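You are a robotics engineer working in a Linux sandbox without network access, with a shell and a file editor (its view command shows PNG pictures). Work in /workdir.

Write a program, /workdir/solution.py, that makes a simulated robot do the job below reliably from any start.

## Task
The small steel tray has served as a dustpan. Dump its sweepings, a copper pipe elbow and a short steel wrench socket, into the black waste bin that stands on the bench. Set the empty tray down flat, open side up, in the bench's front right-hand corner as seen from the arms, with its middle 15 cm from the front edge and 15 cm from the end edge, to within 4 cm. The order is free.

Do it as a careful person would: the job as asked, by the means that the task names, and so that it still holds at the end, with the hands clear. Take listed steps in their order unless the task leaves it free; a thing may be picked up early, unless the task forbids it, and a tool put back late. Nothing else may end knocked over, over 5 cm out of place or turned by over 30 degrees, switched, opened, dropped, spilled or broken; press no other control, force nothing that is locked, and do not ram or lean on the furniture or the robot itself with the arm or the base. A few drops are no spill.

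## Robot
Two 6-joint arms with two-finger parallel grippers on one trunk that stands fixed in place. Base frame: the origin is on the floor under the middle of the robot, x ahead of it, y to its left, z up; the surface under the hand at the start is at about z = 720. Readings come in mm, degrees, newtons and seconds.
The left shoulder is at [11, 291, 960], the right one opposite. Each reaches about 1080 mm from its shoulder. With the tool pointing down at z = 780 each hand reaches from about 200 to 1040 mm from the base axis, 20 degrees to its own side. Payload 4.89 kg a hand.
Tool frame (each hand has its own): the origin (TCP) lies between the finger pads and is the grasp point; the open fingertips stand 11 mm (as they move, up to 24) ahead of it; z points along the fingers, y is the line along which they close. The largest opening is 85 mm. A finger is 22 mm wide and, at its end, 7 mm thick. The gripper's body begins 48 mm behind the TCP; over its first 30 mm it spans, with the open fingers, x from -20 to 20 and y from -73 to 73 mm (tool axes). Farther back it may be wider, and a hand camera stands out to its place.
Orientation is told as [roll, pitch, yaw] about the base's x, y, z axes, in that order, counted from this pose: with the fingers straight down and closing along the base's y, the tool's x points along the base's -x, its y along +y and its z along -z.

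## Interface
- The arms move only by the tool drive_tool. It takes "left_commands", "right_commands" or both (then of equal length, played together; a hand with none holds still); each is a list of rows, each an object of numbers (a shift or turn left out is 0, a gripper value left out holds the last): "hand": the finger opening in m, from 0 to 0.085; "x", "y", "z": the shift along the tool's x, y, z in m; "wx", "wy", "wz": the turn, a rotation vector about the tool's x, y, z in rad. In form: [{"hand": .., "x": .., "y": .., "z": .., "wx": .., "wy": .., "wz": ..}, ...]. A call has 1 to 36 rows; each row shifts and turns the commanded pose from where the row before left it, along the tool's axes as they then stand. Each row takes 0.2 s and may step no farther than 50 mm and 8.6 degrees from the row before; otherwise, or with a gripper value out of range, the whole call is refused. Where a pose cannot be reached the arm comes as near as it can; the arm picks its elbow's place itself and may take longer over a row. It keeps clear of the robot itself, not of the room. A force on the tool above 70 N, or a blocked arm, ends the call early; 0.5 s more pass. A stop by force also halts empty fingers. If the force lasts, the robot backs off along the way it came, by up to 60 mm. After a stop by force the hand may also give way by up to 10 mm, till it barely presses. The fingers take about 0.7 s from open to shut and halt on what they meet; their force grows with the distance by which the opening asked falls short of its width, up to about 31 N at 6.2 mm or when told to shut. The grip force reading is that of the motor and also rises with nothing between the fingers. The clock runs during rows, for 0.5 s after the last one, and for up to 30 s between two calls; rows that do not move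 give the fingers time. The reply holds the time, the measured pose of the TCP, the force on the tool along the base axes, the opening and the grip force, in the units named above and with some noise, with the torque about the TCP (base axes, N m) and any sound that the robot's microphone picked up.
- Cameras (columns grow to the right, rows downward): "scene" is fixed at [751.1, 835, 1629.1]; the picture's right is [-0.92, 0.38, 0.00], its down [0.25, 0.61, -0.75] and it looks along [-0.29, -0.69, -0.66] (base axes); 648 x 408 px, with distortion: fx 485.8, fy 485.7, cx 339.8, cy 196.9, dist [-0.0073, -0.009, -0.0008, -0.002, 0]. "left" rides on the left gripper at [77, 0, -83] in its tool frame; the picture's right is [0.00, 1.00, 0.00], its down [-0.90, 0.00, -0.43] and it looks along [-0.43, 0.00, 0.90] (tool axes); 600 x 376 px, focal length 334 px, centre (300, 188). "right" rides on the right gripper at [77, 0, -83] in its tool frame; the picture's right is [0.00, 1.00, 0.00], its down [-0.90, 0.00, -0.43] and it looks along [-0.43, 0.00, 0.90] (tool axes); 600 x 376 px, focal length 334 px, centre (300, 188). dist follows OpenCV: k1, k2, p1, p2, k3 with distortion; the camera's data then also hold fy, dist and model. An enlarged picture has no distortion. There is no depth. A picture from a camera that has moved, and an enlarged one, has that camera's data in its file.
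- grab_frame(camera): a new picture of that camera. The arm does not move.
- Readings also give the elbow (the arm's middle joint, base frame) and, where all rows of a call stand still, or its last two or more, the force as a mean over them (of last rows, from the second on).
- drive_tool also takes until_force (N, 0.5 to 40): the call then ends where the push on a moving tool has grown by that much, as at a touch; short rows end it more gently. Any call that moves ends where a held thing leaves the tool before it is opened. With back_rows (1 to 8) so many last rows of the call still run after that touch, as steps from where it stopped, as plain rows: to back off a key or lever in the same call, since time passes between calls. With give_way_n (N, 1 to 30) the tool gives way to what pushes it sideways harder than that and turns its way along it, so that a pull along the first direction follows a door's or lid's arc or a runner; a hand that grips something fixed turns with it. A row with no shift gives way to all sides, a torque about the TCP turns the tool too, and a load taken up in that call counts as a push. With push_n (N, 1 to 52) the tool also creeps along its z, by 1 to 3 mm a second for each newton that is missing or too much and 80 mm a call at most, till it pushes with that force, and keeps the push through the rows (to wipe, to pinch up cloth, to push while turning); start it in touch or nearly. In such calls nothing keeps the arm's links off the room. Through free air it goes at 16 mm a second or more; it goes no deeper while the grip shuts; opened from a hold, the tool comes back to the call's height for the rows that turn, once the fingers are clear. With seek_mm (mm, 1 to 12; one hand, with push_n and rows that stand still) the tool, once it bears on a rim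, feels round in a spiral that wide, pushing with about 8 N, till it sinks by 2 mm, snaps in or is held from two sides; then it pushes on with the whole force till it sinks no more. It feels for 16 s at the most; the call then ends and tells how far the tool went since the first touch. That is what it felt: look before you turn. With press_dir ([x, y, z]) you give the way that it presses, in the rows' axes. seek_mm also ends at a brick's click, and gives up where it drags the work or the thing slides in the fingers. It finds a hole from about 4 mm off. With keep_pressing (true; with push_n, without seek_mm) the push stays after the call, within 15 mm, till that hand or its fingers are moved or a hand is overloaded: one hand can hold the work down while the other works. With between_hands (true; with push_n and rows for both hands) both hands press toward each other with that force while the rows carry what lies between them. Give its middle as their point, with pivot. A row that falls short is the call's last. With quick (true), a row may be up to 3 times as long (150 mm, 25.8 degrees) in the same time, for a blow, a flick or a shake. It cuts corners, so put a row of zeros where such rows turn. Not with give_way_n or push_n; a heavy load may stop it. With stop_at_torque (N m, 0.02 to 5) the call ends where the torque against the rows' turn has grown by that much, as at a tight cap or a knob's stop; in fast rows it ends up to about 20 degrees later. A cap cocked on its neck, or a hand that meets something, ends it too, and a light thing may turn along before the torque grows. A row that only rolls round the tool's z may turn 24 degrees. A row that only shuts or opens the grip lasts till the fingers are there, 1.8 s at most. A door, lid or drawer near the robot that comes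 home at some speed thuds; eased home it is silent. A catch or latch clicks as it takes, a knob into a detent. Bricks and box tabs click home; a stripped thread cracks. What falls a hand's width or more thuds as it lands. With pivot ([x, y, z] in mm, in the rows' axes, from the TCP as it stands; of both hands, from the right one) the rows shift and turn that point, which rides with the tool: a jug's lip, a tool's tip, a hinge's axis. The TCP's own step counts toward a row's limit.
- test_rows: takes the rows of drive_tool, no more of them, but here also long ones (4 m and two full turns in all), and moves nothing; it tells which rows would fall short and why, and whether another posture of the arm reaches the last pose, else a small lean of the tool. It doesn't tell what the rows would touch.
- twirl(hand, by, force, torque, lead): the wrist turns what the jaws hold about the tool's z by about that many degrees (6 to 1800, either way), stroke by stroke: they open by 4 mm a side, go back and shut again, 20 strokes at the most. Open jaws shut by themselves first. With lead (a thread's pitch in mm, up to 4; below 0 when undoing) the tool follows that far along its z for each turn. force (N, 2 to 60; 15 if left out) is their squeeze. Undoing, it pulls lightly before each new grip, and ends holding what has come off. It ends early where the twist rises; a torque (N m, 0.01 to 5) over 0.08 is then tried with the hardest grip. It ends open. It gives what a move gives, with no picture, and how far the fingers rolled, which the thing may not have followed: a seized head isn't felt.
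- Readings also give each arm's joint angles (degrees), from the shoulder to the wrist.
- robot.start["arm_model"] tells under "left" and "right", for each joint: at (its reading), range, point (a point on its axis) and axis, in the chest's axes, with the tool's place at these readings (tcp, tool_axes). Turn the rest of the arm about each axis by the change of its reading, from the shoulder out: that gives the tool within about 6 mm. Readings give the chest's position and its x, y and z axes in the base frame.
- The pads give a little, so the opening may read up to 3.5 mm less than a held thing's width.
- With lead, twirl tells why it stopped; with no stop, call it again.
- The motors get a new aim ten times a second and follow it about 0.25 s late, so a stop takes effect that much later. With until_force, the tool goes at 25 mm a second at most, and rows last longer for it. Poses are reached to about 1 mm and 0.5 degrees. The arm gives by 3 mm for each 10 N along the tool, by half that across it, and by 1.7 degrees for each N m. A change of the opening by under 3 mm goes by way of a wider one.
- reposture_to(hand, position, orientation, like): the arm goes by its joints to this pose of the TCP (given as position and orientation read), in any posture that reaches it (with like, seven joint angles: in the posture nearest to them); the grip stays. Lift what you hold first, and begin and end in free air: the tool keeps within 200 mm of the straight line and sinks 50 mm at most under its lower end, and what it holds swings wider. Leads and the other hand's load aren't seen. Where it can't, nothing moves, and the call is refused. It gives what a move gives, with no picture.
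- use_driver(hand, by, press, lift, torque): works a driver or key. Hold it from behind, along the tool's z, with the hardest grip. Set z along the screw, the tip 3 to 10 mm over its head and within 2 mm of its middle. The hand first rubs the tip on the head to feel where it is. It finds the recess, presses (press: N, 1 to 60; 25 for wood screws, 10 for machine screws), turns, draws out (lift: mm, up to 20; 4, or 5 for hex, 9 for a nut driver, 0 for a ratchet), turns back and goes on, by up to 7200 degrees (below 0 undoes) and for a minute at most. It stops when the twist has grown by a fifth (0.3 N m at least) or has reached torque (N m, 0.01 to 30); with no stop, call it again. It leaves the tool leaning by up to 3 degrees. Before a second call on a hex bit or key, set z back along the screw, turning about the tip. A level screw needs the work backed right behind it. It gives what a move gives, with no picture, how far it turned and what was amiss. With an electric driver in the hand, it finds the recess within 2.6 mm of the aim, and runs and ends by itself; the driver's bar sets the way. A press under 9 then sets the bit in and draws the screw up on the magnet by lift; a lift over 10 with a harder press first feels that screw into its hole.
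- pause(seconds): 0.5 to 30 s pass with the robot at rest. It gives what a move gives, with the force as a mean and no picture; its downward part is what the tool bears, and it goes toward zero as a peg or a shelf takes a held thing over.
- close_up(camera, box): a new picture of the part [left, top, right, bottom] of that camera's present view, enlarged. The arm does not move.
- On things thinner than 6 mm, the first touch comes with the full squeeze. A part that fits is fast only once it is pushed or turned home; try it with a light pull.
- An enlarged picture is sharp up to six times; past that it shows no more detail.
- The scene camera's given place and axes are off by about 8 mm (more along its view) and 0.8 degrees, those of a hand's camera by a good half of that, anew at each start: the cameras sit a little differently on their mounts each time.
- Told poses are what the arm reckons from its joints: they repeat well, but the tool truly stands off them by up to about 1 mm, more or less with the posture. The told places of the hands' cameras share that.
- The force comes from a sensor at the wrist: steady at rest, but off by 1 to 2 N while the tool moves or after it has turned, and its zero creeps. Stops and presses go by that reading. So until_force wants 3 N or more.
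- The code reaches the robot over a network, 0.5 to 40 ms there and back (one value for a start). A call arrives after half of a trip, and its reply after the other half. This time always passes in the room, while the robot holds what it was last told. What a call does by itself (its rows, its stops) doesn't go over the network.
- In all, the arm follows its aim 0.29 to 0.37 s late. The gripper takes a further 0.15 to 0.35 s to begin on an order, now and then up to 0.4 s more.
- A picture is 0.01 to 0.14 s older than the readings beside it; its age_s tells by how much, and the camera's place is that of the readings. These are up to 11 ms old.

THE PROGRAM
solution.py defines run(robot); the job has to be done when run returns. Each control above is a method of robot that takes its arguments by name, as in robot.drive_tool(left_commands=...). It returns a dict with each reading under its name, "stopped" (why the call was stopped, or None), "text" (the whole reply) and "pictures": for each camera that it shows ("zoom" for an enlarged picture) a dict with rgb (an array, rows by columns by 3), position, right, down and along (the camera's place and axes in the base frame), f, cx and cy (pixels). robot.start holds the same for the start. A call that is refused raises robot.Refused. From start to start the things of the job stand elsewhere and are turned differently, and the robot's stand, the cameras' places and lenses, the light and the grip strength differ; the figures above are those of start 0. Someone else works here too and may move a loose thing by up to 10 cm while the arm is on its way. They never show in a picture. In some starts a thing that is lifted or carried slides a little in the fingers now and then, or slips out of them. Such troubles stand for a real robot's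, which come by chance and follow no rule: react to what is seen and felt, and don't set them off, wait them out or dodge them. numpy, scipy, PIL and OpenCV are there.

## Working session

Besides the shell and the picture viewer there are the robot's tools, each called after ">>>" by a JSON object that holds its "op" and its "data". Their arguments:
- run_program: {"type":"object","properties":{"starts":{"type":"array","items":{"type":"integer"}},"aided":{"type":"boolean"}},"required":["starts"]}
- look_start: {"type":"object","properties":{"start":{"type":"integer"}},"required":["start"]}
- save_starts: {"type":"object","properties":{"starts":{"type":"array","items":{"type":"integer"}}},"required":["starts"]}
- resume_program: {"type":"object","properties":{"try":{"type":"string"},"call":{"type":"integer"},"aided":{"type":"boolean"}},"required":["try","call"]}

Start 0 reads:
time_s: 0.0
left_position: [350.5, 166.6, 1310.7]
left_orientation: [0.0, 0.0, 0.0]
left_force: [0.0, 0.0, 0.0]
left_ft_torque: [0.0, 0.0, 0.0]
left_gripper_width: 85.1
left_grip_force: 0.0
left_joint angles: [20.7, -12.0, 0.0, 75.2, 63.2, 90.0, 20.7]
left_elbow: [-25.0, 444.8, 1375.9]
right_position: [497.0, -258.7, 1213.7]
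right_orientation: [-0.1, 0.0, 0.0]
right_force: [0.0, 0.0, 0.0]
right_ft_torque: [0.0, 0.0, 0.0]
right_gripper_width: 85.1
right_grip_force: 0.0
right_joint angles: [3.6, -5.3, 0.0, 84.6, 79.4, 90.1, 3.6]
right_elbow: [20.1, -415.0, 1383.0]
chest position: [0.1, -0.1, 960.0]
chest axes: [[1.0, -0.0002, 0.0], [0.0002, 1.0, 0.0], [0.0, 0.0, 1.0]]
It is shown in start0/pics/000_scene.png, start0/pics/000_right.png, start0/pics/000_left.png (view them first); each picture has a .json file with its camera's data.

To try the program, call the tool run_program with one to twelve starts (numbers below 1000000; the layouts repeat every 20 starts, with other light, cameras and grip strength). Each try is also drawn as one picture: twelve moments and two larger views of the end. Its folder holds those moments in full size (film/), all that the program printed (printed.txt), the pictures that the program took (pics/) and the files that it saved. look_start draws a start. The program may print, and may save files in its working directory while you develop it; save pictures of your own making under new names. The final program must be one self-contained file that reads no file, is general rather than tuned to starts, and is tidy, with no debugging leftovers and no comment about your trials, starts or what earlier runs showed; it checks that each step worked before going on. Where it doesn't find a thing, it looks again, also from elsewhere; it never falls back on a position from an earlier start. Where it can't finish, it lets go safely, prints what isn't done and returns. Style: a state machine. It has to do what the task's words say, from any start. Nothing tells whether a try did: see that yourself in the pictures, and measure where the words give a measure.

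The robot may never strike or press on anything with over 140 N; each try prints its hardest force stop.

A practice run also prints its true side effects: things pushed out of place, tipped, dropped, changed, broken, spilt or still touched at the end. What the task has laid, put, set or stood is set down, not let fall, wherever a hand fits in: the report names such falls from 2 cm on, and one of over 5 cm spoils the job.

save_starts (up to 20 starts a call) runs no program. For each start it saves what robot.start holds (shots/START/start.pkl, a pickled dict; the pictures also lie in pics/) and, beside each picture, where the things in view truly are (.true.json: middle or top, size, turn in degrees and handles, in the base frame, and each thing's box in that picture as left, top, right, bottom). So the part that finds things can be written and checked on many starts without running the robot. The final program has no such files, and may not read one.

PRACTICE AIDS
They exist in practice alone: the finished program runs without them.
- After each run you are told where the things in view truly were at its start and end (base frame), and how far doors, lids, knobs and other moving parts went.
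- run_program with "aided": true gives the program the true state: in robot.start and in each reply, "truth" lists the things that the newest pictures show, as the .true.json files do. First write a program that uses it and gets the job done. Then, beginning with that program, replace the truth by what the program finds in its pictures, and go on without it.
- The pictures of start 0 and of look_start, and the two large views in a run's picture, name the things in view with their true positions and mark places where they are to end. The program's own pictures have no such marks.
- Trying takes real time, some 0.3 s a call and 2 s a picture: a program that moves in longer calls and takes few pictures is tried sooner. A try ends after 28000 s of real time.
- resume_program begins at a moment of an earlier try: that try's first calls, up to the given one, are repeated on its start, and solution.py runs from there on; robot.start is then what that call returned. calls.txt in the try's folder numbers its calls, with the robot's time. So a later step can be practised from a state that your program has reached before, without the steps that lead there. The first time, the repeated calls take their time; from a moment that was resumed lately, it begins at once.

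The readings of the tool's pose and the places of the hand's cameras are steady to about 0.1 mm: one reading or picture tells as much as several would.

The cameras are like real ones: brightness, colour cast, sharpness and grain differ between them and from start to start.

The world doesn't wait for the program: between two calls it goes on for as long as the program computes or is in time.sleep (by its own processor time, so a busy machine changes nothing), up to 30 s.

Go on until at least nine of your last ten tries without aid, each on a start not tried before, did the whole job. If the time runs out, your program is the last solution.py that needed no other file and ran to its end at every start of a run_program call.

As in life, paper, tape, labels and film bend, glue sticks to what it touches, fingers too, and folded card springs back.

```bash
cd /workdir; ls -laR . | head -50; cat start0/pics/*.json; nproc; free -g
```

```text
.:
total 16
drwxr-xr-x  4 agent agent 4096 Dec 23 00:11 .
drwxr-xr-x 22 root  root  4096 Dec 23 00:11 ..
drwxr-xr-x  2 agent agent 4096 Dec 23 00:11 pics
drwxr-xr-x  3 agent agent 4096 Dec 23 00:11 start0

./pics:
total 8
drwxr-xr-x 2 agent agent 4096 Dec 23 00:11 .
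drwxr-xr-x 4 agent agent 4096 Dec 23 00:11 ..

./start0:
total 12
drwxr-xr-x 3 agent agent 4096 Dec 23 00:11 .
drwxr-xr-x 4 agent agent 4096 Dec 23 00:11 ..
drwxr-xr-x 2 agent agent 4096 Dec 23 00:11 pics

./start0/pics:
total 1028
drwxr-xr-x 2 agent agent   4096 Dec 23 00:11 .
drwxr-xr-x 3 agent agent   4096 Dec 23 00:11 ..
-rw-r--r-- 1 agent agent    195 Jan  1  1970 000_left.json
-rw-r--r-- 1 agent agent 309215 Jan  1  1970 000_left.png
-rw-r--r-- 1 agent agent    196 Jan  1  1970 000_right.json
-rw-r--r-- 1 agent agent 318766 Jan  1  1970 000_right.png
-rw-r--r-- 1 agent agent    274 Jan  1  1970 000_scene.json
-rw-r--r-- 1 agent agent 398586 Jan  1  1970 000_scene.png
{"position": [274.6, 166.0, 1392.9], "right": [-0.0005, 1.0, -0.0015], "down": [0.9029, 0.0011, 0.4299], "along": [0.4299, -0.0011, -0.9029], "f": 333.5, "cx": 300.0, "cy": 188.0, "age_s": 0.016}{"position": [420.2, -258.5, 1296.3], "right": [-0.0005, 1.0, -0.0023], "down": [0.9026, 0.0015, 0.4306], "along": [0.4306, -0.0018, -0.9026], "f": 333.5, "cx": 300.0, "cy": 188.0, "age_s": 0.021}{"position": [751.1, 835.0, 1629.1], "right": [-0.9245, 0.3813, 0.0], "down": [0.2531, 0.6136, -0.748], "along": [-0.2852, -0.6915, -0.6637], "f": 485.8, "cx": 339.8, "cy": 196.9, "fy": 485.7, "dist": [-0.0073, -0.009, -0.0008, -0.002, 0], "model": "radial", "age_s": 0.027}2
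               total        used        free      shared  buff/cache   available
Mem:               3           0           3           0           0           3
Swap:              0           0           0
```

View /workdir/start0/pics/000_scene.png

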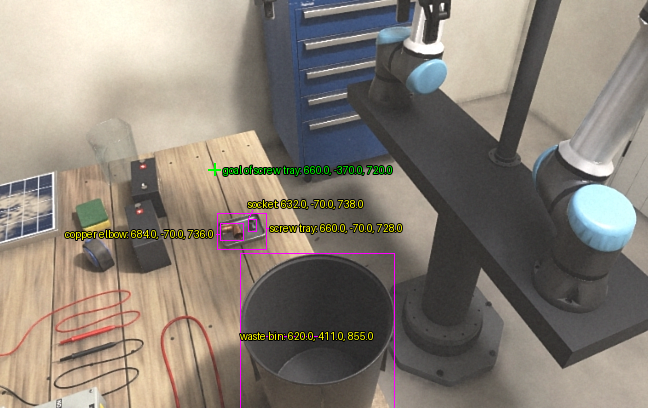

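View /workdir/start0/pics/000_right.png

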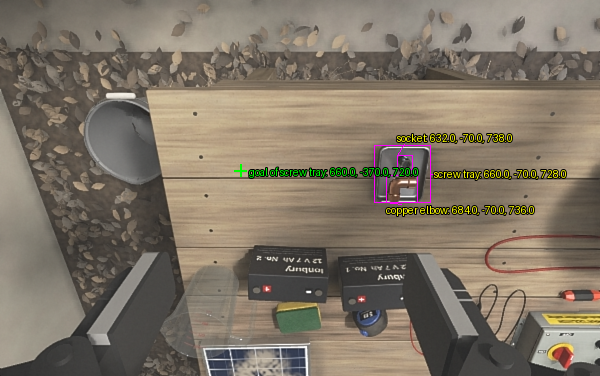

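View /workdir/start0/pics/000_left.png

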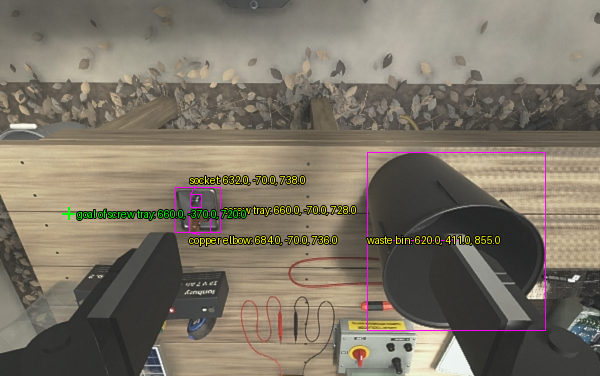

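>>> {"op": "save_starts", "data": {"starts": [0,1,2,3,4,5,6,7,8,9,10,11,12,13,14,15,16,17,18,19]}}

```text
shots/0: start.pkl, pics/000_scene.true.json, pics/000_right.true.json, pics/000_left.true.json
shots/1: start.pkl, pics/000_scene.true.json, pics/000_right.true.json, pics/000_left.true.json
shots/2: start.pkl, pics/000_scene.true.json, pics/000_right.true.json, pics/000_left.true.json
shots/3: start.pkl, pics/000_scene.true.json, pics/000_right.true.json, pics/000_left.true.json
shots/4: start.pkl, pics/000_scene.true.json, pics/000_right.true.json, pics/000_left.true.json
shots/5: start.pkl, pics/000_scene.true.json, pics/000_right.true.json, pics/000_left.true.json
shots/6: start.pkl, pics/000_scene.true.json, pics/000_right.true.json, pics/000_left.true.json
shots/7: start.pkl, pics/000_scene.true.json, pics/000_right.true.json, pics/000_left.true.json
shots/8: start.pkl, pics/000_scene.true.json, pics/000_right.true.json, pics/000_left.true.json
shots/9: start.pkl, pics/000_scene.true.json, pics/000_right.true.json, pics/000_left.true.json
shots/10: start.pkl, pics/000_scene.true.json, pics/000_right.true.json, pics/000_left.true.json
shots/11: start.pkl, pics/000_scene.true.json, pics/000_right.true.json, pics/000_left.true.json
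shots/12: start.pkl, pics/000_scene.true.json, pics/000_right.true.json, pics/000_left.true.json
shots/13: start.pkl, pics/000_scene.true.json, pics/000_right.true.json, pics/000_left.true.json
shots/14: start.pkl, pics/000_scene.true.json, pics/000_right.true.json, pics/000_left.true.json
shots/15: start.pkl, pics/000_scene.true.json, pics/000_right.true.json, pics/000_left.true.json
shots/16: start.pkl, pics/000_scene.true.json, pics/000_right.true.json, pics/000_left.true.json
shots/17: start.pkl, pics/000_scene.true.json, pics/000_right.true.json, pics/000_left.true.json
shots/18: start.pkl, pics/000_scene.true.json, pics/000_right.true.json, pics/000_left.true.json
shots/19: start.pkl, pics/000_scene.true.json, pics/000_right.true.json, pics/000_left.true.json
```

```bash
cd /workdir; ls shots/0/pics; cat shots/0/pics/*.true.json; python3 -c "
import pickle,sys
print(sys.version)
d=pickle.load(open('shots/0/start.pkl','rb'))
for k,v in d.items():
    if k=='pictures':
        for c,p in v.items(): print(c,{a:(b if a!='rgb' else (b.shape,b.dtype)) for a,b in p.items()})
    else: print(k,':',v)
import cv2,scipy,numpy; print(cv2.__version__,scipy.__version__,numpy.__version__)
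"; pip list 2>/dev/null
```

```text
000_left.json
000_left.png
000_left.true.json
000_right.json
000_right.png
000_right.true.json
000_scene.json
000_scene.png
000_scene.true.json
{"time_s": 0.0, "things": [{"name": "copper elbow", "centre": [684.0, -70.0, 736.0], "size": [48.0, 48.0, 25.0], "yaw": -90.0, "tilt": 0, "foot_top_z": [724.0, 749.0], "box": [189, 211, 210, 232]}, {"name": "waste bin", "centre": [620.0, 411.0, 855.0], "size": [240.0, 240.0, 270.0], "yaw": -18.0, "tilt": 0, "foot_top_z": [720.0, 990.0], "box": [367, 152, 545, 330]}, {"name": "socket", "centre": [632.0, -70.0, 738.0], "size": [19.0, 18.0, 28.0], "yaw": -90.0, "tilt": 0, "foot_top_z": [724.0, 752.0], "box": [190, 194, 201, 207]}, {"name": "screw tray", "centre": [660.0, -70.0, 728.0], "size": [90.0, 110.0, 16.0], "yaw": -90.0, "tilt": 0, "foot_top_z": [720.0, 736.0], "box": [175, 187, 220, 232]}, {"name": "plank bench top", "top": [990.0, 90.0, 720.0], "size": [1210.0, 950.0], "yaw": -90.0}]}{"time_s": 0.0, "things": [{"name": "copper elbow", "centre": [684.0, -70.0, 736.0], "size": [48.0, 48.0, 25.0], "yaw": -90.0, "tilt": 0, "foot_top_z": [724.0, 749.0], "box": [386, 175, 417, 202]}, {"name": "waste bin", "centre": [620.0, 411.0, 855.0], "size": [240.0, 240.0, 270.0], "yaw": -18.0, "tilt": 0, "foot_top_z": [720.0, 990.0]}, {"name": "socket", "centre": [632.0, -70.0, 738.0], "size": [19.0, 18.0, 28.0], "yaw": -90.0, "tilt": 0, "foot_top_z": [724.0, 752.0], "box": [397, 155, 412, 169]}, {"name": "screw tray", "centre": [660.0, -70.0, 728.0], "size": [90.0, 110.0, 16.0], "yaw": -90.0, "tilt": 0, "foot_top_z": [720.0, 736.0], "box": [374, 145, 430, 202]}, {"name": "plank bench top", "top": [990.0, 90.0, 720.0], "size": [1210.0, 950.0], "yaw": -90.0}]}{"time_s": 0.0, "things": [{"name": "copper elbow",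 "centre": [684.0, -70.0, 736.0], "size": [48.0, 48.0, 25.0], "yaw": -90.0, "tilt": 0, "foot_top_z": [724.0, 749.0], "box": [220, 223, 243, 240]}, {"name": "waste bin", "centre": [620.0, 411.0, 855.0], "size": [240.0, 240.0, 270.0], "yaw": -18.0, "tilt": 0, "foot_top_z": [720.0, 990.0], "box": [240, 253, 394, 415]}, {"name": "socket", "centre": [632.0, -70.0, 738.0], "size": [19.0, 18.0, 28.0], "yaw": -90.0, "tilt": 0, "foot_top_z": [724.0, 752.0], "box": [248, 219, 256, 231]}, {"name": "screw tray", "centre": [660.0, -70.0, 728.0], "size": [90.0, 110.0, 16.0], "yaw": -90.0, "tilt": 0, "foot_top_z": [720.0, 736.0], "box": [217, 213, 266, 249]}, {"name": "plank bench top", "top": [990.0, 90.0, 720.0], "size": [1210.0, 950.0], "yaw": -90.0}]}3.13.15 (main, Aug  5 2026, 12:25:43) [GCC 15.3.0]
stopped : None
text : time_s: 0.0
left_position: [350.5, 166.6, 1310.7]
left_orientation: [0.0, 0.0, 0.0]
left_force: [0.0, 0.0, 0.0]
left_ft_torque: [0.0, 0.0, 0.0]
left_gripper_width: 85.1
left_grip_force: 0.0
left_joint angles: [20.7, -12.0, 0.0, 75.2, 63.2, 90.0, 20.7]
left_elbow: [-25.0, 444.8, 1375.9]
right_position: [497.0, -258.7, 1213.7]
right_orientation: [-0.1, 0.0, 0.0]
right_force: [0.0, 0.0, 0.0]
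right_ft_torque: [0.0, 0.0, 0.0]
right_gripper_width: 85.1
right_grip_force: 0.0
right_joint angles: [3.6, -5.3, 0.0, 84.6, 79.4, 90.1, 3.6]
right_elbow: [20.1, -415.0, 1383.0]
chest position: [0.1, -0.1, 960.0]
chest axes: [[1.0, -0.0002, 0.0], [0.0002, 1.0, 0.0], [0.0, 0.0, 1.0]]
time_s : 0.0
left_position : [350.5, 166.6, 1310.7]
left_orientation : [0.0, 0.0, 0.0]
left_force : [0.0, 0.0, 0.0]
left_ft_torque : [0.0, 0.0, 0.0]
left_gripper_width : 85.1
left_grip_force : 0.0
left_joint angles : [20.7, -12.0, 0.0, 75.2, 63.2, 90.0, 20.7]
left_elbow : [-25.0, 444.8, 1375.9]
right_position : [497.0, -258.7, 1213.7]
right_orientation : [-0.1, 0.0, 0.0]
right_force : [0.0, 0.0, 0.0]
right_ft_torque : [0.0, 0.0, 0.0]
right_gripper_width : 85.1
right_grip_force : 0.0
right_joint angles : [3.6, -5.3, 0.0, 84.6, 79.4, 90.1, 3.6]
right_elbow : [20.1, -415.0, 1383.0]
chest position : [0.1, -0.1, 960.0]
chest axes : [[1.0, -0.0002, 0.0], [0.0002, 1.0, 0.0], [0.0, 0.0, 1.0]]
scene {'position': array([ 751.1,  835. , 1629.1]), 'right': array([-0.9245,  0.3813,  0.    ]), 'down': array([ 0.2531,  0.6136, -0.748 ]), 'along': array([-0.2852, -0.6915, -0.6637]), 'f': 485.8, 'cx': 339.8, 'cy': 196.9, 'fy': 485.7, 'dist': array([-0.0073, -0.009 , -0.0008, -0.002 ,  0.    ]), 'model': 'radial', 'age_s': 0.027, 'rgb': ((408, 648, 3), dtype('uint8'))}
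right {'position': array([ 420.2, -258.5, 1296.3]), 'right': array([-5.0e-04,  1.0e+00, -2.3e-03]), 'down': array([0.9026, 0.0015, 0.4306]), 'along': array([ 0.4306, -0.0018, -0.9026]), 'f': 333.5, 'cx': 300.0, 'cy': 188.0, 'age_s': 0.021, 'rgb': ((376, 600, 3), dtype('uint8'))}
left {'position': array([ 274.6,  166. , 1392.9]), 'right': array([-5.0e-04,  1.0e+00, -1.5e-03]), 'down': array([0.9029, 0.0011, 0.4299]), 'along': array([ 0.4299, -0.0011, -0.9029]), 'f': 333.5, 'cx': 300.0, 'cy': 188.0, 'age_s': 0.016, 'rgb': ((376, 600, 3), dtype('uint8'))}
arm_model : {'left': {'at': [20.73, -12.01, 0.0, 75.17, 63.18, 90.0, 20.74], 'range': [[-170.0, 170.0], [-95.0, 112.0], [0.0, 0.0], [2.0, 164.0], [-66.0, 273.0], [-170.0, 170.0], [-175.0, 175.0]], 'point': [[60.0, 420.0, 0.0], [11.2, 290.9, 0.0], [11.2, 290.9, 0.0], [-25.2, 444.8, 415.7], [301.9, 321.0, 592.7], [257.0, 202.2, 592.7], [350.5, 166.8, 492.8]], 'axis': [[0.0, 0.0, -1.0], [0.3539, 0.9353, 0.0], [0.0, 0.0, 0.0], [0.3539, 0.9353, 0.0], [-0.3539, -0.9353, 0.0], [0.9353, -0.3539, 0.0004], [-0.0003, 0.0002, 1.0]], 'slides': [False, False, False, False, False, False, False], 'tcp': [350.6, 166.7, 350.7], 'tool_axes': [[-1.0, -0.0002, -0.0003], [-0.0002, 1.0, -0.0002], [0.0003, -0.0002, -1.0]]}, 'right': {'at': [3.61, -5.27, 0.0, 84.62, 79.39, 90.06, 3.6], 'range': [[-170.0, 170.0], [-95.0, 112.0], [0.0, 0.0], [2.0, 164.0], [-66.0, 273.0], [-170.0, 170.0], [-175.0, 175.0]], 'point': [[60.0, -420.0, 0.0], [51.3, -282.3, 0.0], [51.3, -282.3, 0.0], [20.6, -415.5, 423.2], [405.1, -391.2, 495.6], [397.1, -264.4, 495.6], [496.9, -258.2, 395.7]], 'axis': [[0.0, 0.0, 1.0], [-0.063, 0.998, 0.0], [0.0, 0.0, 0.0], [-0.063, 0.998, 0.0], [0.063, -0.998, 0.0], [-0.998, -0.063, -0.0008], [0.0009, -0.0011, -1.0]], 'slides': [False, False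, False, False, False, False, False], 'tcp': [497.1, -258.4, 253.7], 'tool_axes': [[-1.0, -0.0003, -0.0009], [-0.0003, 1.0, -0.0011], [0.0009, -0.0011, -1.0]]}}
4.12.0 1.16.1 2.3.5
```

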